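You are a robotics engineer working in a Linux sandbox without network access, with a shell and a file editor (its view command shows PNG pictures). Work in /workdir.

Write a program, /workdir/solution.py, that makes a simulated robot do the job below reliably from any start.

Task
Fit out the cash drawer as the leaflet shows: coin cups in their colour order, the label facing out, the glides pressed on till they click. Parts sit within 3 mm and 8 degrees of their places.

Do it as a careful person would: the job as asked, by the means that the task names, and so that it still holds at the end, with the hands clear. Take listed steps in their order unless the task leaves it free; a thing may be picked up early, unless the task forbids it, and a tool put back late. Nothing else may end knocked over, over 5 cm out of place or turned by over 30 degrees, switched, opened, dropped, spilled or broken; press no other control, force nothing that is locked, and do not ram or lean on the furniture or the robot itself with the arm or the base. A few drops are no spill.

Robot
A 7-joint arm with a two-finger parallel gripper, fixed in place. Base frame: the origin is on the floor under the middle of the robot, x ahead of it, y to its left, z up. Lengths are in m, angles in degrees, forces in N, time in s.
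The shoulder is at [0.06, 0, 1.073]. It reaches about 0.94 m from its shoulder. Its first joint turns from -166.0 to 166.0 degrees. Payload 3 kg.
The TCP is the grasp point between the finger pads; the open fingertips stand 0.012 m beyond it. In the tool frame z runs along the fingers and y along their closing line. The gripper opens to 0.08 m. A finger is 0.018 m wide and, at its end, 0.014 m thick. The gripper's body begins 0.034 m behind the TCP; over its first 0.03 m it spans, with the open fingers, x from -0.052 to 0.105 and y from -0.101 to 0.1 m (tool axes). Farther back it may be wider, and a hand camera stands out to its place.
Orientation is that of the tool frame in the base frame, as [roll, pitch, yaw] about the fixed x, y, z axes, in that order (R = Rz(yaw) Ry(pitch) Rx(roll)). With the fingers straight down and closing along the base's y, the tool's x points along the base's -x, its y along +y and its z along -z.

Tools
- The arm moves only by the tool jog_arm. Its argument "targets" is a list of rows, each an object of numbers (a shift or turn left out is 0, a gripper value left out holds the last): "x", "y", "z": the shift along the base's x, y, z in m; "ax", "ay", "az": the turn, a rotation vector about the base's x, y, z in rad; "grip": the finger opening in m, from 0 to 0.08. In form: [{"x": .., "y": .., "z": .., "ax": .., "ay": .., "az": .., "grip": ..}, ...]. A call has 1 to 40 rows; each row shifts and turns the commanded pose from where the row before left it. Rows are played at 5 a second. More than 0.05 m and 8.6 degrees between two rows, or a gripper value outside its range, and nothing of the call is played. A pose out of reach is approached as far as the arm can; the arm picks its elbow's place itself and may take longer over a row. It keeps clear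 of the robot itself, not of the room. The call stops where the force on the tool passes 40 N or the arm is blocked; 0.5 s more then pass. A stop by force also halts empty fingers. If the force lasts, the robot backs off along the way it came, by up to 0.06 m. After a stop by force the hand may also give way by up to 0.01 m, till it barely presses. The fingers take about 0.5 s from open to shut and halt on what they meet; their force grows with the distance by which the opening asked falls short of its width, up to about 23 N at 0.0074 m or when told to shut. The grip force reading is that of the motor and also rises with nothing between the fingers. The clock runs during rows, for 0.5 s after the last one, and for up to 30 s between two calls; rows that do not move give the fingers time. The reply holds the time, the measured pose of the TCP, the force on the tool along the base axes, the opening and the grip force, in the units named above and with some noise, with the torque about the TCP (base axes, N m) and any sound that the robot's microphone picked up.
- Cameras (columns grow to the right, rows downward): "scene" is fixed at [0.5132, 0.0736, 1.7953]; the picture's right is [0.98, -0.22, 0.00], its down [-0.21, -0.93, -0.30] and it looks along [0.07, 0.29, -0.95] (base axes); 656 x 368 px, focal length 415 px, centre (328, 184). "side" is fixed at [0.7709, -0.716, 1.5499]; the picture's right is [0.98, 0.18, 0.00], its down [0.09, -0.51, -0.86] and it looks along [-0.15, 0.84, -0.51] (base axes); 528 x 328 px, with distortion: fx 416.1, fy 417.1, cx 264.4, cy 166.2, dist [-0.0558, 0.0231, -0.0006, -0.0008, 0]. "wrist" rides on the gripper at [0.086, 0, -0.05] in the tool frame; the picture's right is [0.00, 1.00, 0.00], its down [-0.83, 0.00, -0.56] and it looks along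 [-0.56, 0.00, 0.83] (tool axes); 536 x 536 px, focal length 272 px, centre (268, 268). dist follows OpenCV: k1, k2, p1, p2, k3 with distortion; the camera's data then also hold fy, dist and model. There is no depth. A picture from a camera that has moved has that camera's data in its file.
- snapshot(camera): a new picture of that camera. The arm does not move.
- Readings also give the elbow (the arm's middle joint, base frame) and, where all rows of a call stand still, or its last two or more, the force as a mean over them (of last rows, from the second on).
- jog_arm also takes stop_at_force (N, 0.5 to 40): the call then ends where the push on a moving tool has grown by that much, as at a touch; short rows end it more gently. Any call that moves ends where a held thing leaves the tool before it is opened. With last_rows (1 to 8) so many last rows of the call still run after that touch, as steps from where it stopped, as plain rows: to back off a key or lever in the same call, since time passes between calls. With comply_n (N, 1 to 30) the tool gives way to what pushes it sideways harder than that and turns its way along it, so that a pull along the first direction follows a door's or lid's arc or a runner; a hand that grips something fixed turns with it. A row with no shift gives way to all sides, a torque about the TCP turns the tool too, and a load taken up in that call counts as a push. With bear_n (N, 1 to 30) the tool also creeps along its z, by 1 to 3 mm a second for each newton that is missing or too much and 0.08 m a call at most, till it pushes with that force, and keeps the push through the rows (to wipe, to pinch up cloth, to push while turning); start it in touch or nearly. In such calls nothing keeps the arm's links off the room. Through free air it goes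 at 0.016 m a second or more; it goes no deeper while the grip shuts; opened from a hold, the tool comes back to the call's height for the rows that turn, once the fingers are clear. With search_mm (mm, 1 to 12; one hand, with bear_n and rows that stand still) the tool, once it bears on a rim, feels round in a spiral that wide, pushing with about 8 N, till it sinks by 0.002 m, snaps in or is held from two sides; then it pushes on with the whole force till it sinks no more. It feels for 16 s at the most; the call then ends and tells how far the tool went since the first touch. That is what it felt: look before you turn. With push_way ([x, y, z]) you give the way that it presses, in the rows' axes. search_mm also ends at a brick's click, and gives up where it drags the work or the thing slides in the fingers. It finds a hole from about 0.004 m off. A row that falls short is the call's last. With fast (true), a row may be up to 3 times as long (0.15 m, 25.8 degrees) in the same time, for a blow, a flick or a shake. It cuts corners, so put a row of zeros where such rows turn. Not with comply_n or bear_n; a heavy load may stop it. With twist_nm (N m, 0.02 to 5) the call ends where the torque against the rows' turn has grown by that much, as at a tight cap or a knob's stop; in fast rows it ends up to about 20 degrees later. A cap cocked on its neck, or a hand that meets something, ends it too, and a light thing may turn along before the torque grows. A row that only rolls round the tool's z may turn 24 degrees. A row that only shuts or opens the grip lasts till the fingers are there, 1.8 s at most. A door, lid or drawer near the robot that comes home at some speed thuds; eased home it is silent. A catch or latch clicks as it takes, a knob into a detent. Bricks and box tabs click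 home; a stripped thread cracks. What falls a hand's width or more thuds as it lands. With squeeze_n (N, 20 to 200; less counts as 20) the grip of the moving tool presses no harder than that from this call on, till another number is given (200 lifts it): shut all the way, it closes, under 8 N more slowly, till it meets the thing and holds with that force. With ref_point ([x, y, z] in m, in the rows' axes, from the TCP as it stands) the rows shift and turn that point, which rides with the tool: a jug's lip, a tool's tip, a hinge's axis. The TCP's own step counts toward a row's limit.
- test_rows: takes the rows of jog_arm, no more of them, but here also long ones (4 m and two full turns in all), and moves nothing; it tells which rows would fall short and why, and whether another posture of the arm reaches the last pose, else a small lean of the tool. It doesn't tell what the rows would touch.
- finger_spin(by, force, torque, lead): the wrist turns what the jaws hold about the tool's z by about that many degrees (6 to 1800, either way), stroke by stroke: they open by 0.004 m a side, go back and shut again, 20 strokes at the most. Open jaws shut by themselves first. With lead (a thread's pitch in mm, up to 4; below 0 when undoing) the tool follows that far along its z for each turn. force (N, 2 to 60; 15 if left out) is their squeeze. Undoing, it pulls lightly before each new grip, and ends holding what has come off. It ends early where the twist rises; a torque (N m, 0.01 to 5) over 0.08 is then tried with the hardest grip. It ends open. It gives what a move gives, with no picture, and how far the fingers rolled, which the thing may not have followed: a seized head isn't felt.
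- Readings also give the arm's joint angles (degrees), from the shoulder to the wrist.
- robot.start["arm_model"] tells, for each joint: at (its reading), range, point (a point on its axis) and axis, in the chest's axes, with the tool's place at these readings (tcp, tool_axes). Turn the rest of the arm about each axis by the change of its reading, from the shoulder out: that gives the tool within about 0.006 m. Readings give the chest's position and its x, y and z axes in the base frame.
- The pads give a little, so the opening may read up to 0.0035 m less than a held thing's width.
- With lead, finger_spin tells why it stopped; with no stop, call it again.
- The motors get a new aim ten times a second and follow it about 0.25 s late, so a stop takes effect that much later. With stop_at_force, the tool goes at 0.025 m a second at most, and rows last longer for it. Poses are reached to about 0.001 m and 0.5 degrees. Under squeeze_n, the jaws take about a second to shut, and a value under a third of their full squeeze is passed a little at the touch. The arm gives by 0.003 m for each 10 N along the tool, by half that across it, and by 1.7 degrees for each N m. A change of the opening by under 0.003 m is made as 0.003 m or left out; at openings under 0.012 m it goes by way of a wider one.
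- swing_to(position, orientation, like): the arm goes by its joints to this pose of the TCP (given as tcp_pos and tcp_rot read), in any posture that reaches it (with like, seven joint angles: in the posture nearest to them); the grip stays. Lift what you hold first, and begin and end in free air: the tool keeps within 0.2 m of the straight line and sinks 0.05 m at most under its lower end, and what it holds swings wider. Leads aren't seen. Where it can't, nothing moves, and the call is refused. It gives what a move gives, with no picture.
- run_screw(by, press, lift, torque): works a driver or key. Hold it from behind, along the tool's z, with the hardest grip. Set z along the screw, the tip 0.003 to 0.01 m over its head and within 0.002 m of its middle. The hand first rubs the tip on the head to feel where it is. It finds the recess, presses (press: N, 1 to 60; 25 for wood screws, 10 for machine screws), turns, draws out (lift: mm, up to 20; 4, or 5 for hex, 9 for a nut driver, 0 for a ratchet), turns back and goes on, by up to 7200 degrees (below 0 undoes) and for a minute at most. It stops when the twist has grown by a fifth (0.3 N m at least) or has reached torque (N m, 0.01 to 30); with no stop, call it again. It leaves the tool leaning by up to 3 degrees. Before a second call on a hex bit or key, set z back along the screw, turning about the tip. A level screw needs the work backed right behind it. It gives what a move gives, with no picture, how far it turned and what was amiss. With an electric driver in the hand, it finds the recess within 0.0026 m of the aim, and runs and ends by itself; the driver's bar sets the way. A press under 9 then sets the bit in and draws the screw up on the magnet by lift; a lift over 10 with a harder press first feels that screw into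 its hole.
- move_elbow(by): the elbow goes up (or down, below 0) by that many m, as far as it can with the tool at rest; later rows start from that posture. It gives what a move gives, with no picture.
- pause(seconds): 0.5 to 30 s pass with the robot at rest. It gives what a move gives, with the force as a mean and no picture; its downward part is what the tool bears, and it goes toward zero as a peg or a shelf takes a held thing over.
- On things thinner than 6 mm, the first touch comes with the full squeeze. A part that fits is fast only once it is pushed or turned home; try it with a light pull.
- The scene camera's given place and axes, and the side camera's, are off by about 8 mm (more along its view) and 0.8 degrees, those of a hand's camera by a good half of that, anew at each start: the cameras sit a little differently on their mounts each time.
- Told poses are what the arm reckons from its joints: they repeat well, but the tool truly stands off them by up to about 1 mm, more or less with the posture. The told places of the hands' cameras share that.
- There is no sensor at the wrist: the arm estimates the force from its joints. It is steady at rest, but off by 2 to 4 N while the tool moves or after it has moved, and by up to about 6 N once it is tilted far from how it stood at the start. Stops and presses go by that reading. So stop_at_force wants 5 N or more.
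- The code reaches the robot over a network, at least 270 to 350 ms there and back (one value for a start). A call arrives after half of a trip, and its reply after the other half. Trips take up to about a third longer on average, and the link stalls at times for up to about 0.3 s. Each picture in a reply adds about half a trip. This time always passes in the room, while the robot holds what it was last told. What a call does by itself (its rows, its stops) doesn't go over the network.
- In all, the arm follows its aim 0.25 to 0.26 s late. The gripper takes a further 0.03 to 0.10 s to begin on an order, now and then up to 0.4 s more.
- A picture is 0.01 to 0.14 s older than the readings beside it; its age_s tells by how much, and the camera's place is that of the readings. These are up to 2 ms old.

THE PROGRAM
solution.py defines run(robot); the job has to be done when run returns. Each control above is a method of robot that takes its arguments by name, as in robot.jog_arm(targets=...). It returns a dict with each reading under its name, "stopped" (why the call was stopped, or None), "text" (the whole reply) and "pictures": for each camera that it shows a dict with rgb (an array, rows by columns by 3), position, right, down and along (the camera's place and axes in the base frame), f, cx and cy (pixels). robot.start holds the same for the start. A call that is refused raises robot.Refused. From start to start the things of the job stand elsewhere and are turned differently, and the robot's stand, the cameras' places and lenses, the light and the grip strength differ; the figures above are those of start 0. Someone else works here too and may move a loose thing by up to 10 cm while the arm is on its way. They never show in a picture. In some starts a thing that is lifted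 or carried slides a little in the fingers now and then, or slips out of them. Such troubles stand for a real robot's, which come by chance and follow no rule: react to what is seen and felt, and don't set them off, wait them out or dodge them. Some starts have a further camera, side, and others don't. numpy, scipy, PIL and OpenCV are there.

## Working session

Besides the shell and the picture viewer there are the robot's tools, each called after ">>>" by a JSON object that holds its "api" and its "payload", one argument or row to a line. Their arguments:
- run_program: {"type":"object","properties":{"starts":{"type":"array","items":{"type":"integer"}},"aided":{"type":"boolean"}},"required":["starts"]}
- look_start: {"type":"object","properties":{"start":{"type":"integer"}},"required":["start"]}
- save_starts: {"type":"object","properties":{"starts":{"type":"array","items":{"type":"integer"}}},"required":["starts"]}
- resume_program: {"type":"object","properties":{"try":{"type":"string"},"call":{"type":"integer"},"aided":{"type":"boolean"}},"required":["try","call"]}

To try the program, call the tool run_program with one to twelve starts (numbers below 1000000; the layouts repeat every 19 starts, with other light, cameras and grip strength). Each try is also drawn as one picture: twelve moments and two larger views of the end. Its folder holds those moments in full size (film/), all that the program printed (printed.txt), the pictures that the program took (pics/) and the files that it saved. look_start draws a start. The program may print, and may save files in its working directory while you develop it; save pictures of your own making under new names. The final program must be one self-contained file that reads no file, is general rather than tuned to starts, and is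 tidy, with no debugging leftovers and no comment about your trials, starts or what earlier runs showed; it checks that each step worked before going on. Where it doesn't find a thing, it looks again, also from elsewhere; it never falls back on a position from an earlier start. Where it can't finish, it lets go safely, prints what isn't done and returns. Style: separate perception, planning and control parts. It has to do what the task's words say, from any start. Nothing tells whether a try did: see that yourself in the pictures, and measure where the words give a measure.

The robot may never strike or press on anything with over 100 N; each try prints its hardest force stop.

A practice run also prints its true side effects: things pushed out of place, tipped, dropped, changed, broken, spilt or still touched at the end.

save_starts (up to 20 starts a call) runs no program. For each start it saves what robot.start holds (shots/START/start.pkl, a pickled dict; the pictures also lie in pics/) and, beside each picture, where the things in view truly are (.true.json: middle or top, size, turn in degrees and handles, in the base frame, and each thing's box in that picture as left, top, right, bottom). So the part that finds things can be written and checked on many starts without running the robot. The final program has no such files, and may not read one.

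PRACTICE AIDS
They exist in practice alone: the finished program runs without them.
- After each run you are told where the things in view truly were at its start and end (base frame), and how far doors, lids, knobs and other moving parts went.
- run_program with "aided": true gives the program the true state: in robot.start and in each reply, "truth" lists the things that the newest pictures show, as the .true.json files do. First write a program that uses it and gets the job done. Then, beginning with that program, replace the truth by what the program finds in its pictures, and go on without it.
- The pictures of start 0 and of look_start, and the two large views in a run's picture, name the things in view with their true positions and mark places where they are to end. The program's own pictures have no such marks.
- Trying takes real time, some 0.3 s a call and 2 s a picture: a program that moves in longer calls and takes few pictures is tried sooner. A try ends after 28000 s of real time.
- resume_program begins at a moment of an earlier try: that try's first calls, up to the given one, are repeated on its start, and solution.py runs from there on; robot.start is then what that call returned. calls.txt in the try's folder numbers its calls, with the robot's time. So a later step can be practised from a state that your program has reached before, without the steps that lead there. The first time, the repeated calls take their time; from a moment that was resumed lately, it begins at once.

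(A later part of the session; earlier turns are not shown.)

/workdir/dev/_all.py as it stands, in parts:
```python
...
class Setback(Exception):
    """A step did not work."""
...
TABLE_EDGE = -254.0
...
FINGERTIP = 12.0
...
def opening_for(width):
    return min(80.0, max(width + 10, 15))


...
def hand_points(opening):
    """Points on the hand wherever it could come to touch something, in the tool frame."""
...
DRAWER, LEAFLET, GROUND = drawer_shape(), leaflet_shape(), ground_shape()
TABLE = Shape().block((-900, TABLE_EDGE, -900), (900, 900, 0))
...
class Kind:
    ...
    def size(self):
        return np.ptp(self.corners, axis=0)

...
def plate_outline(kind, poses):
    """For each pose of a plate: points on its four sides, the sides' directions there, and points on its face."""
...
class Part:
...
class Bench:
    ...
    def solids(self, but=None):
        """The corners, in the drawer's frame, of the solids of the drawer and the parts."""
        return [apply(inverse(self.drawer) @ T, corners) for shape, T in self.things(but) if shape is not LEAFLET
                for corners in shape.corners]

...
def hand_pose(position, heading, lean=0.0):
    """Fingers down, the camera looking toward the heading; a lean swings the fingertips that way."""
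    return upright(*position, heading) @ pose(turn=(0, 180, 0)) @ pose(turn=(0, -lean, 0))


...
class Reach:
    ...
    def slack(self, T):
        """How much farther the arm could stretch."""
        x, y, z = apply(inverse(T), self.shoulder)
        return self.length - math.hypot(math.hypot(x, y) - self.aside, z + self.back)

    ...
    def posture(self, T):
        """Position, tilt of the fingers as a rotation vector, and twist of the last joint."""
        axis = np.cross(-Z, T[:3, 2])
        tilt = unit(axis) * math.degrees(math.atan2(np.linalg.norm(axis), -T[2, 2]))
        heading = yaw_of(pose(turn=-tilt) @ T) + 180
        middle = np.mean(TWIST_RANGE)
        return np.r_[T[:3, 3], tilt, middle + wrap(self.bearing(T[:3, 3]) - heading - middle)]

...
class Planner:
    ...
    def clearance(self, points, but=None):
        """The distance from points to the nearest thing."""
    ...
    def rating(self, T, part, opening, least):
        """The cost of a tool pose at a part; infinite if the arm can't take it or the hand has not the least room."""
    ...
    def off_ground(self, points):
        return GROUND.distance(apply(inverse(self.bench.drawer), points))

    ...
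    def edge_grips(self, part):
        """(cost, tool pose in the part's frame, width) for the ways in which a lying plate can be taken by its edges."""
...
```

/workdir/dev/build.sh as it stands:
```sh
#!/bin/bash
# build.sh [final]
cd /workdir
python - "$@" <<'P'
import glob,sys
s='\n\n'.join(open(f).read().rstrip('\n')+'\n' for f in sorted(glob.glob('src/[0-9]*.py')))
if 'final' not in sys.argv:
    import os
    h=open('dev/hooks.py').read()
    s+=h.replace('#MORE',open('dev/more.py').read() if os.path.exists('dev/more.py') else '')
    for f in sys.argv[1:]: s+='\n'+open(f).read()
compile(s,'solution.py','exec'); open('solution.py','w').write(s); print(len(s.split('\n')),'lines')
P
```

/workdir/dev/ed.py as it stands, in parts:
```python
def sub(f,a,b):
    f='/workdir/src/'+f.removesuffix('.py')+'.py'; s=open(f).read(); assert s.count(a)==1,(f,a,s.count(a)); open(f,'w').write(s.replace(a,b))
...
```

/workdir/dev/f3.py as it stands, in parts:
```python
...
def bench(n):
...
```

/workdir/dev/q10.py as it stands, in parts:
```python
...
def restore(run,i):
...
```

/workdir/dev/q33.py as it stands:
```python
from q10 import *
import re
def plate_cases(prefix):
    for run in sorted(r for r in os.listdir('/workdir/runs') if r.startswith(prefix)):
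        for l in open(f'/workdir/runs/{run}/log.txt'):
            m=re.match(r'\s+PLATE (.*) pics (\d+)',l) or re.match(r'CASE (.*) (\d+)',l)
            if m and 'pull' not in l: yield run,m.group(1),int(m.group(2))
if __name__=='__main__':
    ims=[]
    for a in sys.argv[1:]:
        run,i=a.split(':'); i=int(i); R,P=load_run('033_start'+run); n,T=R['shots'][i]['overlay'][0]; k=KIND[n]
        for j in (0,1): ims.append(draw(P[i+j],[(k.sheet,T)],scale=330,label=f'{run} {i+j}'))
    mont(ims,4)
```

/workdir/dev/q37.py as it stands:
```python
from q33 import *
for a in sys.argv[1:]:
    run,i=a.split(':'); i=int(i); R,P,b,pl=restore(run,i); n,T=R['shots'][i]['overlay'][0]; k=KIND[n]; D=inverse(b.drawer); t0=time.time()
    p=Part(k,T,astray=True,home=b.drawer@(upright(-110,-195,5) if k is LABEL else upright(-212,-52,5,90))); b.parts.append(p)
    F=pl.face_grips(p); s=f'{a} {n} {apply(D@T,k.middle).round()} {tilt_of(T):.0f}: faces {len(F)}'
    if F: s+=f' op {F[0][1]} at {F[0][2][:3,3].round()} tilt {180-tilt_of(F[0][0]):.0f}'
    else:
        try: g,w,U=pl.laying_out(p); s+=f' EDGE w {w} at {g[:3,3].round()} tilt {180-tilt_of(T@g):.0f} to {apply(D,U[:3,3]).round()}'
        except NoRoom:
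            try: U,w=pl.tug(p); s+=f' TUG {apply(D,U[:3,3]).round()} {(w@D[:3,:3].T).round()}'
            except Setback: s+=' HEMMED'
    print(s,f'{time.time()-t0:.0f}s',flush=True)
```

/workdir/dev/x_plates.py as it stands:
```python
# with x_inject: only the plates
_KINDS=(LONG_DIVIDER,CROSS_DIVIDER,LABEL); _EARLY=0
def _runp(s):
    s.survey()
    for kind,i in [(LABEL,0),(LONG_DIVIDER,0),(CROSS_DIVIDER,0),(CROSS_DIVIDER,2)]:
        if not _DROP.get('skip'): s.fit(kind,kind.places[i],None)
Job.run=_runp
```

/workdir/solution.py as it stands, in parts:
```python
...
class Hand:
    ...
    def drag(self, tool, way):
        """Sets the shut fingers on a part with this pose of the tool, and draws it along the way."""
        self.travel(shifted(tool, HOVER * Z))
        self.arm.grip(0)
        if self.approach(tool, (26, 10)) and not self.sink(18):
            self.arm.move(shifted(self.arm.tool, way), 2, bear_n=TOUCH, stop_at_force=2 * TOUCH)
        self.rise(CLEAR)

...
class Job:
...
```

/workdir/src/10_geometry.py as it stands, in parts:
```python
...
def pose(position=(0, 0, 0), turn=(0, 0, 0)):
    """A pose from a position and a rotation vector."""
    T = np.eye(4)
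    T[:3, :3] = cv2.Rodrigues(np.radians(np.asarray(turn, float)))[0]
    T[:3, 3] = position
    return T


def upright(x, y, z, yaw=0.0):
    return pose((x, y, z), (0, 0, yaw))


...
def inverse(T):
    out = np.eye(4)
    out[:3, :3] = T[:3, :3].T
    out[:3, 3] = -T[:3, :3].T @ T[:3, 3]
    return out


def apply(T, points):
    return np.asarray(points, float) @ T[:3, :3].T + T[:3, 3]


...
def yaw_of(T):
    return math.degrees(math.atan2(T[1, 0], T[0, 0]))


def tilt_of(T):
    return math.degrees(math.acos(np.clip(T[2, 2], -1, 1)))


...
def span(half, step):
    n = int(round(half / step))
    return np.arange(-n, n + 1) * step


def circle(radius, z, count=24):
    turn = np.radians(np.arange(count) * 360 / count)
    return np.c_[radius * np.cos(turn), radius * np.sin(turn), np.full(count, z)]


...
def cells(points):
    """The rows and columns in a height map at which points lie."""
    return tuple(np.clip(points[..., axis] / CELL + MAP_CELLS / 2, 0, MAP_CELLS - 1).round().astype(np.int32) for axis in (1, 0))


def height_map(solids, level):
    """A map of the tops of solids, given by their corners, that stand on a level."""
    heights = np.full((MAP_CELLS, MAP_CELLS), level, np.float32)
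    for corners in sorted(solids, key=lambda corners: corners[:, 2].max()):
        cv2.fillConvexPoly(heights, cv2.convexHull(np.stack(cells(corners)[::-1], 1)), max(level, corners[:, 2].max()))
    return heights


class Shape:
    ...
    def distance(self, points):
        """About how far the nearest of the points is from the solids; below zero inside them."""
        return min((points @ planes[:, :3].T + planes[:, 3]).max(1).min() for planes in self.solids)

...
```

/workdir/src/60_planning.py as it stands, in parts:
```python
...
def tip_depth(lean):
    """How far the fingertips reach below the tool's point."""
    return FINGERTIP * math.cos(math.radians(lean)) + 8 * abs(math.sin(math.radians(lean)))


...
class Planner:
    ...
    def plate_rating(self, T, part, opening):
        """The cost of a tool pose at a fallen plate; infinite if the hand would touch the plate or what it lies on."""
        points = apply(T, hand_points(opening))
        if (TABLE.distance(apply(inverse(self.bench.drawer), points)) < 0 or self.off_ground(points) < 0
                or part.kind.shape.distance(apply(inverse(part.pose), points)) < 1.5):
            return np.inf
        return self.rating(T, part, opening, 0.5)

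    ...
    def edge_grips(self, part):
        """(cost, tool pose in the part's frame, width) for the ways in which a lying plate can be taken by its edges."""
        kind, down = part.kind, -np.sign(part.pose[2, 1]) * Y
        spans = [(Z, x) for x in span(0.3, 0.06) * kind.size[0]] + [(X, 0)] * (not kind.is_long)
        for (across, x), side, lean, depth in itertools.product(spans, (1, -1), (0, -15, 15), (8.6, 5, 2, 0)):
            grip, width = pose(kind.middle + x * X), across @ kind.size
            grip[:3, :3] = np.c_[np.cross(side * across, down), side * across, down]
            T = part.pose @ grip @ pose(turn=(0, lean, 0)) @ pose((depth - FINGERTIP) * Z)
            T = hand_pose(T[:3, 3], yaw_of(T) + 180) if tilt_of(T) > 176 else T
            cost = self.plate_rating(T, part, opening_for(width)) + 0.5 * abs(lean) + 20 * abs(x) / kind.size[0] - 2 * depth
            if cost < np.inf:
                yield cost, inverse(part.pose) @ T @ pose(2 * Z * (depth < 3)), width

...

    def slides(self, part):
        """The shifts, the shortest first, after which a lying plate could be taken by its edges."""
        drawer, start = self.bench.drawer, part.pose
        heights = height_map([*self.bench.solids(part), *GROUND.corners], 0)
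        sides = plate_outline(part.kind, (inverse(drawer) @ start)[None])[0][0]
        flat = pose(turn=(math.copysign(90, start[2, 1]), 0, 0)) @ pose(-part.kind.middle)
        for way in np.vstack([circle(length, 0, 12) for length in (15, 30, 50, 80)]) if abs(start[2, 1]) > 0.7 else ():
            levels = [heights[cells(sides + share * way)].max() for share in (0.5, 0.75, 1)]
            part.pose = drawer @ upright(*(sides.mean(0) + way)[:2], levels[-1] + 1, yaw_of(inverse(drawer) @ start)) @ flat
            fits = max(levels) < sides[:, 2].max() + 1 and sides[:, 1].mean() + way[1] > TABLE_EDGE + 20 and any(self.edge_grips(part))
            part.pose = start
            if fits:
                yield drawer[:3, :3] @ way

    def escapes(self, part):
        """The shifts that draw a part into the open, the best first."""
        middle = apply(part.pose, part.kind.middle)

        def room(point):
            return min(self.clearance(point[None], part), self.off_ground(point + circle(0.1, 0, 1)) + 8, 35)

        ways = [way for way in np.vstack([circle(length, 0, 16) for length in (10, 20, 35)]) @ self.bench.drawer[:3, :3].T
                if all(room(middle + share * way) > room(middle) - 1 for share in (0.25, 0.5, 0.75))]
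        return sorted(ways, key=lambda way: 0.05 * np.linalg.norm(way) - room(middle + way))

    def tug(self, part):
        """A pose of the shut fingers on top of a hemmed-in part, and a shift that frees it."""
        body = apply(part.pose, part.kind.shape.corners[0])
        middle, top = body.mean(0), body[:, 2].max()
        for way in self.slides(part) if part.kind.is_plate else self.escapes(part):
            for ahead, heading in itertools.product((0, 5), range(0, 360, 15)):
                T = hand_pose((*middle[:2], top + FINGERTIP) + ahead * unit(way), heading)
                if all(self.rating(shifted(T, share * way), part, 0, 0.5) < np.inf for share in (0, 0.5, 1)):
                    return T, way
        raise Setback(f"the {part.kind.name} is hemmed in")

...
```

```bash
cd /workdir/dev && sed -i 's/    p=Part(k,T,astray=True,home/    b.parts=[q for q in b.parts if not (q.kind is k and not q.fitted and tilt_of(q.pose)>20)]\n    p=Part(k,T,astray=True,home/' q37.py && python q37.py 033_start72:18 033_start73:36 033_start73:15 033_start73:21 033_start72:102 033_start74:59 033_start74:71; python - <<'EOF'
from q33 import *
for c in plate_cases('033'): print(c,end='; ')
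EOF
```

```text
033_start72:18 label [ 305. -247.    1.] 91: faces 40 op 21 at [-9.  0. 35.] tilt 76 3s
033_start73:36 label [ 305. -247.    1.] 91: faces 0 HEMMED 0s
033_start73:15 label [ -62. -148.    1.] 92: faces 0 HEMMED 0s
033_start73:21 label [ -71. -155.    2.] 91: faces 0 HEMMED 0s
033_start72:102 cross divider [-35.   4.   8.] 86: faces 0 HEMMED 0s
033_start74:59 cross divider [-180.  -49.   12.] 120: faces 0 TUG [-180.  -49.   37.] [-15. -26.   0.] 2s
033_start74:71 cross divider [-207.  -46.   23.] 80: faces 0 TUG [-207.  -46.   40.] [-13.   7.   0.] 2s
('033_start72', 'label', 15); ('033_start72', 'label', 18); ('033_start72', 'label', 21); ('033_start72', 'label', 24); ('033_start72', 'label', 27); ('033_start72', 'label', 30); ('033_start72', 'label', 33); ('033_start72', 'label', 36); ('033_start72', 'label', 39); ('033_start72', 'label', 42); ('033_start72', 'long divider', 46); ('033_start72', 'cross divider', 51); ('033_start72', 'cross divider', 54); ('033_start72', 'cross divider', 57); ('033_start72', 'cross divider', 60); ('033_start72', 'cross divider', 63); ('033_start72', 'cross divider', 66); ('033_start72', 'cross divider', 69); ('033_start72', 'cross divider', 74); ('033_start72', 'cross divider', 77); ('033_start72', 'cross divider', 81); ('033_start72', 'cross divider', 84); ('033_start72', 'cross divider', 87); ('033_start72', 'cross divider', 90); ('033_start72', 'cross divider', 93); ('033_start72', 'cross divider', 96); ('033_start72', 'cross divider', 102); ('033_start72', 'cross divider', 105); ('033_start73', 'label', 15); ('033_start73', 'label', 18); ('033_start73', 'label', 21); ('033_start73', 'label', 24); ('033_start73', 'label', 27); ('033_start73', 'label', 30); ('033_start73', 'label', 33); ('033_start73', 'label', 36); ('033_start73',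 'label', 39); ('033_start73', 'label', 42); ('033_start73', 'label', 45); ('033_start73', 'long divider', 49); ('033_start73', 'long divider', 55); ('033_start73', 'cross divider', 60); ('033_start73', 'cross divider', 63); ('033_start73', 'cross divider', 66); ('033_start73', 'cross divider', 69); ('033_start73', 'cross divider', 75); ('033_start73', 'cross divider', 78); ('033_start73', 'cross divider', 81); ('033_start74', 'label', 15); ('033_start74', 'label', 18); ('033_start74', 'label', 21); ('033_start74', 'label', 24); ('033_start74', 'label', 27); ('033_start74', 'label', 30); ('033_start74', 'label', 33); ('033_start74', 'label', 36); ('033_start74', 'label', 39); ('033_start74', 'label', 42); ('033_start74', 'long divider', 48); ('033_start74', 'cross divider', 53); ('033_start74', 'cross divider', 56); ('033_start74', 'cross divider', 59); ('033_start74', 'cross divider', 62); ('033_start74', 'cross divider', 65); ('033_start74', 'cross divider', 71); ('033_start74', 'cross divider', 74); ('033_start74', 'cross divider', 77); ('033_start74', 'cross divider', 80); ('033_start74', 'cross divider', 83); ('033_start74', 'cross divider', 86); ('033_start74', 'cross divider', 89); ('033_start74', 'cross divider', 92); ('033_start74', 'cross divider', 95); ('033_start74', 'cross divider', 98); ('033_start74', 'cross divider', 101); ('033_start75', 'label', 15); ('033_start75', 'label', 18); ('033_start75', 'label', 21); ('033_start75', 'label', 24); ('033_start75', 'label', 27); ('033_start75', 'label', 30); ('033_start75', 'label', 33); ('033_start75', 'label', 36); ('033_start75', 'label', 39); ('033_start75', 'label', 42); ('033_start75', 'long divider', 48); ('033_start75', 'long divider', 51); ('033_start75', 'cross divider', 56); ('033_start75', 'cross divider',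 61); ('033_start75', 'cross divider', 64); ('033_start75', 'cross divider', 67); ('033_start75', 'cross divider', 70); 
```

```bash
cd /workdir/dev && cat > q38.py <<'EOF'
from q33 import *
np.set_printoptions(precision=2,suppress=True)
for run,i in (('033_start73',36),('033_start73',15),('033_start72',102)):
    R,P,b,pl=restore(run,i); n,T=R['shots'][i]['overlay'][0]; k=KIND[n]; D=inverse(b.drawer)
    print([(q.kind.name,q.fitted,apply(D,q.pose[:3,3]).round(),round(tilt_of(q.pose))) for q in b.parts if q.kind is k])
    b.parts=[q for q in b.parts if not (q.kind is k and tilt_of(q.pose)>20)]
    part=Part(k,T,astray=True,home=b.drawer@(upright(-110,-195,5))); b.parts.append(part)
    print('edge grips',len(list(pl.edge_grips(part))))
    drawer,start=b.drawer,part.pose
    heights = height_map([*b.solids(part), *GROUND.corners], 0)
    sides = plate_outline(part.kind, (inverse(drawer) @ start)[None])[0][0]
    flat = pose(turn=(math.copysign(90, start[2, 1]), 0, 0)) @ pose(-part.kind.middle)
    if i==36: continue
    for way in np.vstack([circle(length, 0, 12) for length in (15, 50)]):
        levels = [heights[cells(sides + share * way)].max() for share in (0.5, 0.75, 1)]
        part.pose = drawer @ upright(*(sides.mean(0) + way)[:2], levels[-1] + 1, yaw_of(inverse(drawer) @ start)) @ flat
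        if max(levels)<sides[:,2].max()+3: print(way.round(),np.round(levels),len(list(pl.edge_grips(part))))
EOF
python q38.py; sed -n 105,121p ../src/10_geometry.py
```

```text
[]
edge grips 1
[]
edge grips 0
[('cross divider', True, array([-72.,   0.,   6.]), 0), ('cross divider', False, array([-292.,  -56.,    5.]), 0)]
edge grips 0


def rounded(half_x, half_y, radius, z):
    """The corners of a level rectangle with round corners, anticlockwise."""
    arcs = apply(upright(0, 0, 0, 11.25), circle(radius / math.cos(math.radians(11.25)), z, 16))
    return arcs + np.sign(arcs) * (half_x - radius, half_y - radius, 0)


MAP_CELLS, CELL = 300, 5.0


def cells(points):
    """The rows and columns in a height map at which points lie."""
    return tuple(np.clip(points[..., axis] / CELL + MAP_CELLS / 2, 0, MAP_CELLS - 1).round().astype(np.int32) for axis in (1, 0))


def height_map(solids, level):
```

```bash
cd /workdir && sed -n 1,75p src/20_shapes.py; sed -n 150,185p src/20_shapes.py; grep -n "def hand_points" -A25 src/*.py
```

```text
# ----------------------------------------------------------------------------
# The shapes of the things
#
# The drawer's frame lies on the table under the middle of its tray: x to the right, y to the
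# rear.  A part's frame lies at the middle of its foot and has the drawer's axes once it is fitted.
# ----------------------------------------------------------------------------

RIM, FLOOR, FRONT = 53.0, 6.0, -121.85
CELLS = (-108.0, -36.0, 36.0, 108.0)
CROSS_GUIDES, LONG_GUIDE, PIN_ROW = (-72.0, 0.0, 72.0), -46.75, 84.0
POCKET, HOLDER, SOCKETS = (89.95, -110.8), (-91.9, -123.6), (0.0, -128.2)
STUDS = [(x, y) for y in (80.1, -76.8) for x in (-155.1, 155.1)]
BOARDS = [((-395, -210, 0), (-195, 105, 18)), ((195, -205, 0), (400, 90, 12))]
TABLE_EDGE = -254.0


def drawer_shape():
    shape = Shape(2.5)
    x, y, (px, py), hx = 143.35, 99.77, POCKET, HOLDER[0]
    shape.line((-148, FRONT, RIM), (px - 9, FRONT, RIM), 1).line((px + 9, FRONT, RIM), (148, FRONT, RIM), 1)
    shape.line((-140, -y, RIM), (140, -y, RIM), -1).line((-140, y, RIM), (140, y, RIM), 1)
    shape.line((-140, 102.95, RIM), (140, 102.95, RIM), -1).line((-140, FRONT, 3.3), (140, FRONT, 3.3), 1)
    shape.path([(px + a, py + b, RIM) for a, b in
                ((-6.6, -7.4), (-15.4, -7.4), (-15.4, 7.4), (15.4, 7.4), (15.4, -7.4), (6.6, -7.4))], 1)
    shape.block((-152, FRONT, 0), (152, -y, RIM)).block((-146, y, 0), (146, 103, RIM))
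    for side in (-1, 1):
        shape.line((side * 164, -97, 52.85), (side * 164, 98, 52.85), side)
        shape.line((side * x, -97, RIM), (side * x, 97, RIM), -side)
        shape.line((side * 152.1, -120, RIM), (side * 152.1, -102, RIM), side)
        shape.line((px + side * 6.6, FRONT, 37), (px + side * 6.6, FRONT, 52))
        shape.block((side * x, -y, 0), (side * 164, 103, 52.85))
        socket = np.array([side * 32, SOCKETS[1], 0])
        shape.ring(socket + 37.15 * Z, 3.2, -1).flank(socket + 16 * Z, socket + 33 * Z, 6.7)
        shape.rod(socket + 14 * Z, socket + 36.5 * Z, 6.6)
        shape.line((hx + side * 28.2, -128.4, 17), (hx + side * 28.2, -128.4, 42))
        shape.line((hx + side * 22.75, -128.4, 20), (hx + side * 22.75, -128.4, 40))
        shape.block((hx + side * 22.75, -128.4, 15.4), (hx + side * 28.2, FRONT, 41))
        for wall in (-1, 1):
            shape.line((side * 138, LONG_GUIDE + wall * 1.3, 10), (side * 138, LONG_GUIDE + wall * 1.3, 42), wall * side)
            for guide in CROSS_GUIDES:
                shape.line((guide + wall * 1.3, side * 95, 10), (guide + wall * 1.3, side * 95, 42), -wall * side)
    for cell in CELLS:
        shape.flank((cell, PIN_ROW, 14), (cell, PIN_ROW, 40), 2.95)
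    for stud in STUDS:
        shape.flank((*stud, 54), (*stud, 59), 2.4).rod((*stud, RIM), (*stud, 61), 2.3)
    return shape


def leaflet_shape():
    """The room that the leaflet and its stand take up behind the drawer."""
    return Shape().hull([(x, y, z) for x in (-225, 225) for y, z in ((128, 0), (132, 40), (277, 322), (330, 0))])


def ground_shape():
    """What a fallen part may lie on or against: the boards and the rack round the drawer, its floor and its pins."""
    shape = Shape().block(*BOARDS[0]).block(*BOARDS[1]).block((-149, -213, 0), (149, -177, 18))
    shape.margin = -2.5
    for cell in CELLS:
        shape.rod((cell, PIN_ROW, 0), (cell, PIN_ROW, 45), 3)
    return shape.block((-146, -100, 0), (146, 100, FLOOR))


def divider_shape(half, slots=()):
    shape = Shape(2.0)
    cuts = [-half] + [slot + side * 3.8 for slot in slots for side in (-1, 1)] + [half]
    for a, b in zip(cuts[::2], cuts[1::2]):
        shape.line((a + 1, -1, 44), (b - 1, -1, 44), 1).line((a + 1, 1, 44), (b - 1, 1, 44), -1)
    for x, y in grid((-half, half), (-1, 1)):
        shape.line((x, y, 20), (x, y, 43))
    return shape.block((-half, -1, 0), (half, 1, 44))


def sheet_shape(length, height):
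    """A plate as it shows from any side."""
    return Shape(2.5).body(grid((-length / 2, length / 2), (-1, 1), (0, height)))


def finger_shape(opening):
    """The two fingers, in the tool frame."""
    shape, gap = Shape(), opening / 2
    shape.margin = 0.0
    for side in (-1, 1):
        shape.block((-10, side * (gap - 0.3), -10), (10, side * (gap + 14.5), 12))
        shape.hull(np.vstack([grid((-10.5, 10.5), side * (gap + np.array([5, 15.5])), [-6]),
                              grid((-12, 12), side * (gap + np.array([13, 27])), [-24]),
                              grid((-12, 12), side * (gap + np.array([13, 29])), [-40])]))
    return shape


def opening_for(width):
    return min(80.0, max(width + 10, 15))


@functools.cache
def hand_points(opening):
    """Points on the hand wherever it could come to touch something, in the tool frame."""
    def skin(low, high, step=6.0):
        points = grid(*(np.linspace(a, b, max(2, math.ceil(abs(b - a) / step) + 1)) for a, b in zip(low, high)))
        return points[((points == low) | (points == high)).any(1)]

    gap = opening / 2
    fingers = np.vstack([skin((-9, gap, -6), (9, gap + 14, 12), 3)]
                        + [skin((-11, gap + out - 8, z), (11, gap + out, z - 0.1))
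                           for out, z in ((17, -11), (20.5, -16), (24, -21), (27, -26))])
    return np.vstack([fingers, fingers * (1, -1, 1), skin((-23, -101, -40), (23, 101, -34)),
                      skin((68, -17, -85), (105, 17, -44)), skin((-52, -60, -85), (-30, 60, -42), 8),
                      skin((-45, -104, -150), (35, 104, -60), 25), skin((-55, -55, -300), (55, 55, -150), 40)])


DRAWER, LEAFLET, GROUND = drawer_shape(), leaflet_shape(), ground_shape()
TABLE = Shape().block((-900, TABLE_EDGE, -900), (900, 900, 0))
src/20_shapes.py:169:def hand_points(opening):
src/20_shapes.py-170-    """Points on the hand wherever it could come to touch something, in the tool frame."""
src/20_shapes.py-171-    def skin(low, high, step=6.0):
src/20_shapes.py-172-        points = grid(*(np.linspace(a, b, max(2, math.ceil(abs(b - a) / step) + 1)) for a, b in zip(low, high)))
src/20_shapes.py-173-        return points[((points == low) | (points == high)).any(1)]
src/20_shapes.py-174-
src/20_shapes.py-175-    gap = opening / 2
src/20_shapes.py-176-    fingers = np.vstack([skin((-9, gap, -6), (9, gap + 14, 12), 3)]
src/20_shapes.py-177-                        + [skin((-11, gap + out - 8, z), (11, gap + out, z - 0.1))
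src/20_shapes.py-178-                           for out, z in ((17, -11), (20.5, -16), (24, -21), (27, -26))])
src/20_shapes.py-179-    return np.vstack([fingers, fingers * (1, -1, 1), skin((-23, -101, -40), (23, 101, -34)),
src/20_shapes.py-180-                      skin((68, -17, -85), (105, 17, -44)), skin((-52, -60, -85), (-30, 60, -42), 8),
src/20_shapes.py-181-                      skin((-45, -104, -150), (35, 104, -60), 25), skin((-55, -55, -300), (55, 55, -150), 40)])
src/20_shapes.py-182-
src/20_shapes.py-183-
src/20_shapes.py-184-DRAWER, LEAFLET, GROUND = drawer_shape(), leaflet_shape(), ground_shape()
src/20_shapes.py-185-TABLE = Shape().block((-900, TABLE_EDGE, -900), (900, 900, 0))
```

```bash
cd /workdir && sed -n 143,215p src/10_geometry.py; cd dev; cat > q38.py <<'EOF'
from q33 import *
np.set_printoptions(precision=2,suppress=True)
for run,i in (('033_start73',36),('033_start73',15)):
    R,P,b,pl=restore(run,i); n,T0=R['shots'][i]['overlay'][0]; k=KIND[n]; D=inverse(b.drawer)
    part=Part(k,T0,astray=True,home=b.drawer@(upright(-110,-195,5))); b.parts.append(part)
    kind, down = part.kind, -np.sign(part.pose[2, 1]) * Y
    for (across, x), side, lean, depth in itertools.product([(Z,0),(X,0)], (1, -1), (0, -15, 15), (0,)):
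        grip, width = pose(kind.middle + x * X), across @ kind.size
        grip[:3, :3] = np.c_[np.cross(side * across, down), side * across, down]
        T = part.pose @ grip @ pose(turn=(0, lean, 0)) @ pose((depth - FINGERTIP) * Z)
        T = hand_pose(T[:3, 3], yaw_of(T) + 180) if tilt_of(T) > 176 else T
        op=opening_for(width); pts=apply(T,hand_points(op))
        print(across,side,lean,'table',round(TABLE.distance(apply(D,pts)),1),'gr',round(pl.off_ground(pts),1),'plate',round(k.shape.distance(apply(inverse(T0),pts)),1),'rat',round(pl.rating(T,part,op,.5),1),'clr',round(pl.clearance(pts,part),1),'slack',round(pl.reach.slack(T)),'tw',round(pl.reach.posture(T)[6]))
EOF
python q38.py
```

```text
        self.solids = []
        self.corners = []
        self.margin = 0.7

    def _add(self, points, tangents, light):
        self.lights = np.r_[self.lights, np.full(len(points), light)]
        self.points = np.vstack([self.points, points])
        self.tangents = np.vstack([self.tangents, unit(tangents)])
        return self

    def _stations(self, length):
        n = max(2, int(length / self.spacing))
        return (np.arange(n)[:, None] + 0.5) / n

    def line(self, a, b, light=0):
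        a, b = np.array(a, float), np.array(b, float)
        s = self._stations(np.linalg.norm(b - a))
        return self._add(a + s * (b - a), np.tile(b - a, (len(s), 1)), light)

    def path(self, corners, light=0, closed=False):
        for a, b in zip(corners, list(corners[1:]) + ([corners[0]] if closed else [])):
            self.line(a, b, light)
        return self

    def ring(self, centre, radius, light=0, axes=(X, Y), arc=(0, 360)):
        n = max(int(abs(arc[1] - arc[0]) / 24), int(np.radians(abs(arc[1] - arc[0])) * radius / self.spacing))
        a = np.radians(arc[0] + (arc[1] - arc[0]) * (np.arange(n)[:, None] + 0.5) / n)
        return self._add(centre + radius * (np.cos(a) * axes[0] + np.sin(a) * axes[1]),
                         np.cos(a) * axes[1] - np.sin(a) * axes[0], light)

    def flank(self, a, b, radius, light=0, radius_b=None):
        """The two outlines of a cylinder or cone from a to b; light is 1 if it is brighter than the ground."""
        self.flanks.append((np.array(a, float), np.array(b, float), radius, radius_b or radius, light))
        return self

    def hull(self, corners):
        self.solids.append(np.unique(ConvexHull(corners).equations.round(6), axis=0))
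        self.corners.append(np.asarray(corners, float))
        return self

    def body(self, corners, light=0):
        """A convex solid that shows by its silhouette; light is 1 if it is brighter than the ground."""
        self.bodies.append((np.asarray(corners, float), light))
        return self.hull(corners)

    def block(self, low, high):
        return self.hull(grid(*zip(low, high)))

    def rod(self, a, b, radius):
        a, b = np.array(a, float), np.array(b, float)
        side = np.linalg.svd((b - a)[None])[2][1:]
        rim = circle(radius, 0, 12)[:, :2] @ side
        return self.hull(np.vstack([a + rim, b + rim]))

    def box(self, low, high):
        """A solid block with all its edges."""
        corners = grid(*zip(low, high))
        for i, j in itertools.combinations(range(8), 2):
            if np.count_nonzero(corners[i] != corners[j]) == 1:
                self.line(corners[i], corners[j])
        return self.block(low, high)

    def hides(self, points, eye, margin=-0.3):
        """Which points have one of the solids, grown by margin, between them and the eye."""
        hidden = np.zeros(len(points), bool)
        for planes in self.solids:
            at_point = points @ planes[:, :3].T + planes[:, 3] - margin
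            at_eye = planes[:, :3] @ eye + planes[:, 3] - margin
            cross = at_point / np.where(at_point == at_eye, 1e-9, at_point - at_eye)
            enter = np.where(at_point > 0, np.where(at_eye > 0, 2, cross), 0).max(1)
            leave = np.where((at_point <= 0) & (at_eye > 0), cross, 1).min(1)
            hidden |= enter < leave
        return hidden
[0. 0. 1.] 1 0 table 1.3 gr 4.1 plate 4.9 rat inf clr -4.9 slack 269 tw 45
[0. 0. 1.] 1 -15 table -1.4 gr 4.0 plate 5.0 rat inf clr -6.6 slack 298 tw 45
[0. 0. 1.] 1 15 table -1.4 gr 4.0 plate 5.0 rat inf clr -6.4 slack 227 tw 44
[0. 0. 1.] -1 0 table 1.3 gr 4.1 plate 4.9 rat inf clr -4.9 slack 269 tw -135
[0. 0. 1.] -1 -15 table -1.4 gr 4.0 plate 5.0 rat inf clr -6.4 slack 227 tw -136
[0. 0. 1.] -1 15 table -1.4 gr 4.0 plate 5.0 rat inf clr -6.6 slack 298 tw -135
[1. 0. 0.] 1 0 table 1.3 gr 30.9 plate 5.0 rat inf clr 11.9 slack 269 tw 135
[1. 0. 0.] 1 -15 table -1.2 gr 15.0 plate 5.0 rat inf clr 1.6 slack 228 tw 135
[1. 0. 0.] 1 15 table -0.3 gr 33.4 plate 5.0 rat inf clr 23.5 slack 297 tw 134
[1. 0. 0.] -1 0 table 1.3 gr 30.9 plate 5.0 rat 0.9 clr 6.4 slack 269 tw -45
[1. 0. 0.] -1 -15 table -0.3 gr 33.4 plate 5.0 rat 0.9 clr 17.2 slack 297 tw -46
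[1. 0. 0.] -1 15 table -1.2 gr 22.6 plate 5.0 rat inf clr -3.7 slack 228 tw -45
[0. 0. 1.] 1 0 table 1.3 gr -7.7 plate 4.7 rat inf clr -11.0 slack 323 tw 79
[0. 0. 1.] 1 -15 table -2.0 gr -8.7 plate 5.0 rat inf clr -11.0 slack 323 tw 79
[0. 0. 1.] 1 15 table -2.0 gr -8.5 plate 5.0 rat inf clr -11.0 slack 305 tw 79
[0. 0. 1.] -1 0 table 1.3 gr -7.7 plate 4.7 rat inf clr -11.0 slack 323 tw -101
[0. 0. 1.] -1 -15 table -2.0 gr -8.5 plate 5.0 rat inf clr -11.0 slack 305 tw -101
[0. 0. 1.] -1 15 table -2.0 gr -8.7 plate 5.0 rat inf clr -11.0 slack 323 tw -101
[1. 0. 0.] 1 0 table 1.3 gr 9.9 plate 5.0 rat inf clr -5.7 slack 323 tw -191
[1. 0. 0.] 1 -15 table -1.3 gr 12.4 plate 5.0 rat inf clr -10.5 slack 264 tw -191
[1. 0. 0.] 1 15 table -0.8 gr 4.6 plate 5.0 rat inf clr -1.6 slack 360 tw -191
[1. 0. 0.] -1 0 table 1.3 gr 9.9 plate 5.0 rat inf clr -5.7 slack 323 tw -11
[1. 0. 0.] -1 -15 table -0.8 gr 4.6 plate 5.0 rat inf clr -1.6 slack 360 tw -11
[1. 0. 0.] -1 15 table -1.3 gr 12.4 plate 5.0 rat inf clr -10.5 slack 264 tw -11
```

```bash
cd /workdir/dev && cat > e1.py <<'EOF'
from ed import *
sub('60_planning','''        for (across, x), side, lean, depth in itertools.product(spans, (1, -1), (0, -15, 15), (8.6, 5, 2, 0)):
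            grip, width = pose(kind.middle + x * X), across @ kind.size
            grip[:3, :3] = np.c_[np.cross(side * across, down), side * across, down]
            T = part.pose @ grip @ pose(turn=(0, lean, 0)) @ pose((depth - FINGERTIP) * Z)
            T = hand_pose(T[:3, 3], yaw_of(T) + 180) if tilt_of(T) > 176 else T
            cost = self.plate_rating(T, part, opening_for(width)) + 0.5 * abs(lean) + 20 * abs(x) / kind.size[0] - 2 * depth
''','''        for (across, x), side, lean, depth in itertools.product(spans, (1, -1), span(24, 12), (8.6, 5, 2, 0)):
            grip, width = pose(kind.middle + x * X), across @ kind.size
            grip[:3, :3] = np.c_[np.cross(side * across, down), side * across, down]
            T = part.pose @ grip @ pose((depth - tip_depth(lean)) * Z, (0, lean, 0))
            T = hand_pose(T[:3, 3], yaw_of(T) + 180) if tilt_of(T) > 176 else T
            cost = self.plate_rating(T, part, opening_for(width)) + 0.5 * abs(lean) + 20 * abs(x) / kind.size[0] - 2 * depth
''')
old=open('/workdir/src/60_planning.py').read()
a=old.index('    def slides(self, part):'); b=old.index('    def escapes(self, part):')
sub('60_planning',old[a:b],'''    def slides(self, part):
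        """The shifts, the shortest first, after which a lying plate could be taken by its edges."""
        drawer, start = self.bench.drawer, part.pose
        sides = plate_outline(part.kind, start[None])[0][0]
        ground = cv2.erode(height_map(GROUND.corners, 0), np.ones((3, 3)))
        flat = pose(turn=(0, 0, yaw_of(start))) @ pose(turn=(math.copysign(90, start[2, 1]), 0, 0)) @ pose(-part.kind.middle)

        def room(way):
            return min(self.clearance(sides + way, part), self.off_ground(sides + way + 2 * Z), 0.0)

        for way in np.vstack([circle(length, 0, 12) for length in (15, 30, 50, 80)]) @ drawer[:3, :3].T:
            there = apply(inverse(drawer), sides + way)
            if there[:, 1].mean() > TABLE_EDGE + 20 and all(room(share * way) > room(0 * way) - 1 for share in (0.25, 0.5, 0.75, 1)):
                part.pose = pose(apply(drawer, (*there.mean(0)[:2], ground[cells(there)].max() + 1))) @ flat
                fits = any(self.edge_grips(part))
                part.pose = start
                if fits:
                    yield way

''')
sub('60_planning','''        for way in self.slides(part) if part.kind.is_plate else self.escapes(part):
''','''        if part.kind.is_plate and abs(part.pose[2, 1]) < 0.7:
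            raise Setback(f"the {part.kind.name} can't be gripped where it stands")
        for way in itertools.chain(self.slides(part) if part.kind.is_plate else (), self.escapes(part)):
''')
EOF
python e1.py && cd .. && dev/build.sh && cd dev && grep -n "def pose" -A10 ../src/10_geometry.py; python q37.py 033_start72:18 033_start73:36 033_start73:15 033_start73:21 033_start74:59 033_start74:71 033_start75:15 033_start74:15
```

```text
2397 lines
8:def pose(position=(0, 0, 0), turn=(0, 0, 0)):
9-    """A pose from a position and a rotation vector."""
10-    T = np.eye(4)
11-    T[:3, :3] = cv2.Rodrigues(np.radians(np.asarray(turn, float)))[0]
12-    T[:3, 3] = position
13-    return T
14-
15-
16-def upright(x, y, z, yaw=0.0):
17-    return pose((x, y, z), (0, 0, yaw))
18-
033_start72:18 label [ 305. -247.    1.] 91: faces 40 op 21 at [-9.  0. 35.] tilt 76 3s
033_start73:36 label [ 305. -247.    1.] 91: faces 0 TUG [ 305. -247.   14.] [ 0. 15.  0.] 1s
033_start73:15 label [ -62. -148.    1.] 92: faces 0 TUG [ -62. -148.   15.] [-13.  -8.   0.] 3s
033_start73:21 label [ -71. -155.    2.] 91: faces 0 EDGE w 50.0 at [ -0. -11.  19.] tilt 11 to [ 305. -253.   13.] 0s
033_start74:59 cross divider [-180.  -49.   12.] 120: faces 0 TUG [-180.  -49.   37.] [ -0. -30.   0.] 7s
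033_start74:71 cross divider [-207.  -46.   23.] 80: faces 0 TUG [-207.  -46.   40.] [-7. 13.  0.] 5s
033_start75:15 label [  64. -136.   31.] 12: faces 0 HEMMED 6s
033_start74:15 label [  -1. -125.   20.] 5: faces 0 HEMMED 5s
```

```bash
cd /workdir && cat dev/hooks.py | head -150; cat dev/pl.sh; cat dev/more.py
```

```text
# ---- dev hooks
import pickle as _pk, time as _time
_LOG=open('log.txt','w'); _SH=[]; _ST={}
np.set_printoptions(suppress=True,linewidth=200,precision=2)
def log(*a): print(*a,file=_LOG,flush=True)
class _Robot:
    def __init__(s,r): s.r=r; s.start=r.start; s.Refused=r.Refused; s.n=0; s.clock=0; s.truth=None
    def __getattr__(s,name):
        def call(**k):
            out=getattr(s.r,name)(**k); s.n+=1; s.clock=out.get('clock',s.clock)
            if name=='test_rows': log(f'[{s.n}] test',out['text'][-90:].replace('\n',' '))
            elif name=='snapshot':
                s.truth=out.get('truth'); j=_ST.get('job'); arm=_ST.get('arm')
                d=dict(out['pictures'][k['camera']]); d.update(camera=k['camera'],call=s.n,truth=s.truth,tool=arm.tool,opening=arm.opening,joints=arm.joints)
                if j: d.update(mount=j.bench.mount,drawer=j.bench.drawer,parts=[(p.kind.name,p.pose.copy(),p.fitted) for p in j.bench.parts])
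                _SH.append(d); log(f'[{s.n}] pic {len(_SH)-1} t={s.clock} q={arm.joints}')
            elif name!='pause' or 'sound' in out['text']:
                extra=[l for l in out['text'].split('\n') if not any(l.startswith(w) for w in ('clock','tcp_','force','wrist_t','opening','finger_f','joint','elbow','chest','mean force','truth'))]
                j=_ST.get('job'); at=''
                if j and j.bench.drawer is not None and 'tcp_pos' in out: at=apply(inverse(j.bench.drawer),1000*np.array(out['tcp_pos']))
                log(f'[{s.n}] {name}',len(k.get('targets',())),{a:b for a,b in k.items() if a!='targets'} or '',at,'F',out.get('force'),'op',out.get('opening'),' | '.join(extra)[:300])
            return out
        return call
def _wrap(owner,name,after):
    f=owner[name] if isinstance(owner,dict) else getattr(owner,name)
    def g(*a,**k):
        try: r=f(*a,**k)
        except Setback as e:
            log('  SETBACK in',name,e); raise
        after(r,*a,**k); return r
    if isinstance(owner,dict): owner[name]=g
    else: setattr(owner,name,g)
def _six(T): return np.r_[T[:3,3],turn_of(T)]
_G=globals()
_wrap(Arm,'__init__',lambda r,s,*a:_ST.update(arm=s))
_wrap(Job,'__init__',lambda r,s,*a:_ST.update(job=s))
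_wrap(_G,'calibrate',lambda r,s,g:log('  calib',len(s),_six(r[0]),r[1][:3,3],round(yaw_of(r[1]),3)))
_wrap(_G,'catch_drawer',lambda r,p,g,room:log('  catch',r and (_six(inverse(g)@r[0]),round(r[1].support,2),r[1].count)))
_wrap(_G,'spot_drawer',lambda r,*a:log('  spot',[(T[:3,3].round(),round(yaw_of(T))) for T in r[:3]]))
#MORE
_run=run
def run(robot):
    t=_time.process_time(); R=_ST['robot']=_Robot(robot)
    try: _run(R)
    except Exception:
        import traceback; log(traceback.format_exc()); print(traceback.format_exc()[-600:])
    finally:
        for k in range(0,len(_SH),50): _pk.dump([cv2.imencode('.png',d.pop('rgb'))[1] for d in _SH[k:k+50]],open(f'rgb{k//50}.pkl','wb'))
        j=_ST.get('job'); _pk.dump(dict(shots=_SH,start={k:v for k,v in robot.start.items() if k!='pictures'},mount=j and j.bench.mount,drawer=j and j.bench.drawer),open('data.pkl','wb')); log('cpu',_time.process_time()-t)
#!/bin/bash
for r in "$@"; do echo == $r; grep -E "DROPPED|RESULT|PLATE|FACES|EDGES|SQUARED|INSERTED|TUG|SETBACK in (sight|take|laying|lower|tug|fetch|travel|square)|left the tool|passed its limit|Traceback" /workdir/runs/$r/log.txt | grep -v injected | sed "s/  */ /g; s/array//g; s/SETBACK in//; s/est-true/e-t/; s/\. / /g; s/\.\]/]/g; s/cross divider/X/g; s/long divider/L/g; s/[(),']//g; s/\[ /[/g" | cut -c1-${W:-130}; done
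def _loc(T): return inverse(_ST['job'].bench.drawer)@T
def _truth(part):
    tr=_ST['robot'].truth
    if part.astray: tr=[t for d in _SH[-9:] for t in (d['truth'] if isinstance(d['truth'],list) else sum([v for v in (d['truth'] or {}).values() if isinstance(v,list)],[]))]
    if not tr: return ''
    L=tr if isinstance(tr,list) else sum([v for v in tr.values() if isinstance(v,list)],[])
    c=np.vstack(part.kind.shape.corners); mid=apply(part.pose,(c.min(0)+c.max(0))/2); D=_ST['job'].bench.drawer
    L=[t for t in L if isinstance(t,dict) and 'centre' in t and part.kind.name.split()[-1] in t['name']]
    if not L: return ''
    t=min(L,key=lambda t:np.linalg.norm(1000*np.array(t['centre'])-mid))
    return f"est-true {(mid-1000*np.array(t['centre']))@D[:3,:3]} tilt {t['tilt']}"
def _ov(*it): _SH[-1].setdefault('overlay',[]).extend(it)
_fits=[]
_wrap(_G,'fit_edges',lambda r,*a,**k:_fits.append(r))
def _refit(f):
    def g(s,part,picture):
        b=part.pose; _fits.clear(); r=f(s,part,picture); _ov((part.kind.name,part.pose))
        log('  refit',part.kind.name,r,_six(inverse(b)@part.pose),[(round(x.support,2),x.count) for x in _fits],_truth(part)); return r
    return g
Bench.refit=_refit(Bench.refit)
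def _inhand(f):
    def g(s,part,picture,held):
        _fits.clear(); r=f(s,part,picture,held); _ov((part.kind.name,picture.tool@r))
        log('  in_hand',_six(inverse(held)@r),[(round(x.support,2),x.count) for x in _fits],_truth(dataclasses.replace(part,pose=picture.tool@r))); return r
    return g
Bench.in_hand=_inhand(Bench.in_hand)
def _din(r,s,p):
    _ov(('drawer',r)); at=p.tool[:3,3].copy(); at[2]=s.drawer[2,3]+50; q=apply(inverse(s.drawer),at)
    log('  drawer_in',apply(inverse(s.drawer)@r,q)-q,turn_of(inverse(s.drawer)@r),round(_fits[-1].support,2),_fits[-1].count)
_wrap(Bench,'drawer_in',_din)
_wrap(Hand,'press',lambda r,s,p,f:log('  PRESSED',p.kind.name,f,np.round(r,2)))
_wrap(Job,'secure',lambda r,s,p,g,c:log('  SECURE',p.kind.name,r,_six(inverse(g)@_loc(p.pose))))
for _n in ('travel','sight','measure','set_down'): _wrap(Hand,_n,lambda *a:0)
_wrap(Job,'fetch',lambda *a:0)
_wrap(Hand,'set_down',lambda r,s,T:log('  SET DOWN',_six(_loc(T))))
_wrap(Job,'look_round',lambda r,s,k,*a:log('  REVIEW',k.name,np.round(a),[('*'*int(p.fallen),_loc(p.pose)[:3,3].round().astype(int).tolist()) for p in s.bench.spare(k)],'missing',[q.name for q in KINDS if s.bench.missing(q)]))
_wrap(Hand,'lower',lambda r,s,p,*a:log('  INSERTED',s.part.kind.name,_six(inverse(p)@_loc(s.arm.tool@s.held))))
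_wrap(Hand,'take',lambda r,s,p,g,w:log('  TAKEN',p.kind.name,p.colour,_six(_loc(p.pose)),'heading',round(wrap(yaw_of(_loc(s.arm.tool))+180)),'lean',round(180-tilt_of(s.arm.tool)),_six(s.held@g)))
_wrap(Job,'survey',lambda r,s:log('  SURVEY',s.order,len(s.bench.parts)))
_wrap(Planner,'righting',lambda r,s,p:log('  RIGHTING',p.kind.name,'tilt',round(tilt_of(p.pose)),'at',r[0][:3,3].round(),'w',r[1],'leans',round(180-tilt_of(p.pose@r[0])),round(180-tilt_of(r[2])),'left',round(tilt_of(r[2]@inverse(r[0]))),_loc(r[2])[:3,3].round()))
def _fl(r,ps,m,k,seed,o):
    for d in _SH[-len(ps):]: d.setdefault('overlay',[]).append((k.name,r[0])); d['seed']=seed
    log('  LYING',k.name,'pics',len(_SH)-len(ps),_loc(r[0]@pose(k.middle))[:3,3].round(),'tilt',round(tilt_of(r[0])),round(r[1].support,2),r[1].count,_truth(Part(k,r[0])))
_wrap(_G,'find_lying',_fl)
_wrap(Bench,'traces',lambda r,s,*a:log('  TRACES',[(c,apply(inverse(s.drawer),p).round().astype(int).tolist()) for c,p in r]))
_wrap(Planner,'tug',lambda r,s,p:log('  TUG',p.kind.name,_loc(r[0])[:3,3].round(),(r[1]@s.bench.drawer[:3,:3]).round()))
_wrap(Bench,'track_drawer',lambda r,s,*a:log('  TRACK',r,s.drawer[:3,3],round(yaw_of(s.drawer),2)))
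_merits=[]
_wrap(_G,'plate_merit',lambda r,*a:_merits.append(round(float(r),2)))
def _sp(r,s,k,ps):
    p=s.parts[-1]
    if r:
        for d in _SH[-len(ps):]: d.setdefault('overlay',[]).append((k.name,p.pose))
    log('  PLATE',k.name,'pics',len(_SH)-len(ps),r and (_loc(p.pose@pose(k.middle))[:3,3].round(),'x',_loc(p.pose)[:3,0].round(2),'z',_loc(p.pose)[:3,2].round(2),_truth(p)),sorted(_merits)[::-1][:3]); _merits.clear()
_wrap(Bench,'search_plates',_sp)
_wrap(Planner,'face_grips',lambda r,s,p:log('  FACES',len(r)))
_wrap(Planner,'laying_out',lambda r,s,p:log('  EDGES at',r[0][:3,3].round(),'w',r[1],'tilt',round(180-tilt_of(p.pose@r[0])),'to',_loc(r[2])[:3,3].round()))
def _sq(f):
    def g(s,T):
        h=s.held; f(s,T); log('  SQUARED',_six(inverse(h)@s.held),'tcp',inverse(s.held)[:3,3])
    return g
Hand.square_up=_sq(Hand.square_up)
for _n in ('reslot','shift','take'): _wrap(Hand,_n,lambda *a:0)
```

```bash
cd /workdir && grep -n "118" runs/033_start7*/log.txt | grep -i "force\|limit" | cut -c1-330 | head; for r in runs/033_start7*; do grep -n -B5 -A2 "bear_n" $r/log.txt | grep -A2 -B5 "limit" | cut -c1-260 | head -20; done
```

```text
runs/033_start72/log.txt:134:[118] jog_arm 6 {'stop_at_force': 8.0} [ 304.66 -247.83   35.44] F [-1.2, 1.7, -1.8] op 0.0598 
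runs/033_start75/log.txt:277:[230] jog_arm 18 {'bear_n': 8.0} [ -91.7  -130.33   68.61] F [-1.2, -1.4, -0.8] op 0.0 stops so far: 1, the hardest at 118 N | stopped in row 6: the force on the tool passed its limit at 118 N (the readings are from after the stop); the commanded pose is now the measured one
runs/033_start75/log.txt:285:[237] jog_arm 13 {'stop_at_force': 8.0} [-331.62  -52.46   57.71] F [-1.0, 0.2, -0.7] op 0.015 stops so far: 1, the hardest at 118 N
runs/033_start75/log.txt:286:[238] jog_arm 5 {'stop_at_force': 8.0} [-331.9   -52.46   49.31] F [0.1, 0.5, 0.8] op 0.015 stops so far: 1, the hardest at 118 N
runs/033_start75/log.txt:287:[239] jog_arm 4 {'stop_at_force': 8.0} [-332.33  -52.46   39.31] F [-1.6, -1.0, -0.4] op 0.015 stops so far: 1, the hardest at 118 N
runs/033_start75/log.txt:288:[240] jog_arm 4 {'stop_at_force': 8.0} [-332.19  -52.61   33.21] F [-0.1, -0.1, -0.6] op 0.015 stops so far: 1, the hardest at 118 N
runs/033_start75/log.txt:311:[259] jog_arm 6 {'stop_at_force': 8.0} [-209.43  -33.38   82.61] F [-0.1, -0.4, 0.1] op 0.0541 stops so far: 1, the hardest at 118 N
runs/033_start75/log.txt:312:[260] jog_arm 5 {'stop_at_force': 8.0} [-208.51  -33.31   72.01] F [-1.5, 0.2, -0.2] op 0.0541 stops so far: 1, the hardest at 118 N
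runs/033_start75/log.txt:313:[261] jog_arm 4 {'stop_at_force': 8.0} [-208.09  -32.6    62.11] F [-0.7, -0.9, -0.9] op 0.0541 stops so far: 1, the hardest at 118 N
runs/033_start75/log.txt:314:[262] jog_arm 5 {'stop_at_force': 8.0} [-208.58  -32.95   56.21] F [-0.5, -0.5, -0.7] op 0.0541 stops so far: 1, the hardest at 118 N
128-[106] jog_arm 23  [ -88.34 -124.36  122.22] F [-0.7, -1.8, 1.5] op 0.08 
129-[107] jog_arm 1  [ -88.06 -124.22  122.82] F [-1.4, -1.2, 0.6] op 0.0 
130-[108] jog_arm 7 {'stop_at_force': 8.0} [ -87.71 -124.01   91.72] F [-0.4, -0.7, 2.4] op 0.0 
131-[109] jog_arm 5 {'stop_at_force': 8.0} [ -88.06 -124.22   75.72] F [-1.6, 0.4, 1.1] op 0.0 
132-[110] jog_arm 12 {'stop_at_force': 8.0} [ -87.92 -124.36   65.22] F [-1.8, -0.4, 0.1] op 0.0 stops so far: 1, the hardest at 40 N | stopped in row 9: the force on the tool passed its limit at 40 N (the readings are from after the stop); the commanded pose 
133:[111] jog_arm 18 {'bear_n': 8.0} [-101.95 -155.89   47.82] F [-1.2, -1.5, 0.9] op 0.0 stops so far: 1, the hardest at 40 N
134-[112] jog_arm 5  [-101.95 -156.03   87.72] F [-0.7, -1.6, 2.1] op 0.0 stops so far: 1, the hardest at 40 N
272-  TUG label [ -92. -124.   69.] [ -0. -35.   0.]
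273-[226] jog_arm 7  [ -91.77 -124.03  123.91] F [0.0, -1.0, 0.5] op 0.0 
274-[227] jog_arm 6 {'stop_at_force': 8.0} [ -91.7  -123.4    94.81] F [1.4, -0.2, -2.1] op 0.0 
275-[228] jog_arm 4 {'stop_at_force': 8.0} [ -91.63 -123.47   78.31] F [0.9, 0.8, -1.0] op 0.0 
276-[229] jog_arm 12 {'stop_at_force': 8.0} [ -91.49 -122.34   68.91] F [-5.7, -2.2, 8.5] op 0.0 stopped in row 9: the force on the tool changed by as much as was asked; the commanded pose now lies on the row's line, as far along as the tool got
277:[230] jog_arm 18 {'bear_n': 8.0} [ -91.7  -130.33   68.61] F [-1.2, -1.4, -0.8] op 0.0 stops so far: 1, the hardest at 118 N | stopped in row 6: the force on the tool passed its limit at 118 N (the readings are from after the stop); the commanded pose is n
278-[231] jog_arm 5  [ -91.92 -129.97  108.91] F [-0.3, -0.3, -0.5] op 0.0 stops so far: 1, the hardest at 118 N
279-RESULT LOST label True the fingers missed the label 192
```

```bash
cd /workdir && cat > dev/x_once.py <<'EOF'
_runp0=Job.run
_sv=Job.survey
def _sv2(s):
    _sv(s); D=s.bench.drawer
    s.hand.drag(D@hand_pose((-170,-240,12),90),D[:3,:3]@(20,0,0))
Job.survey=_sv2
EOF
dev/build.sh dev/x_inject.py dev/x_plates.py dev/x_once.py && python -m py_compile solution.py
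```

```text
2444 lines
```

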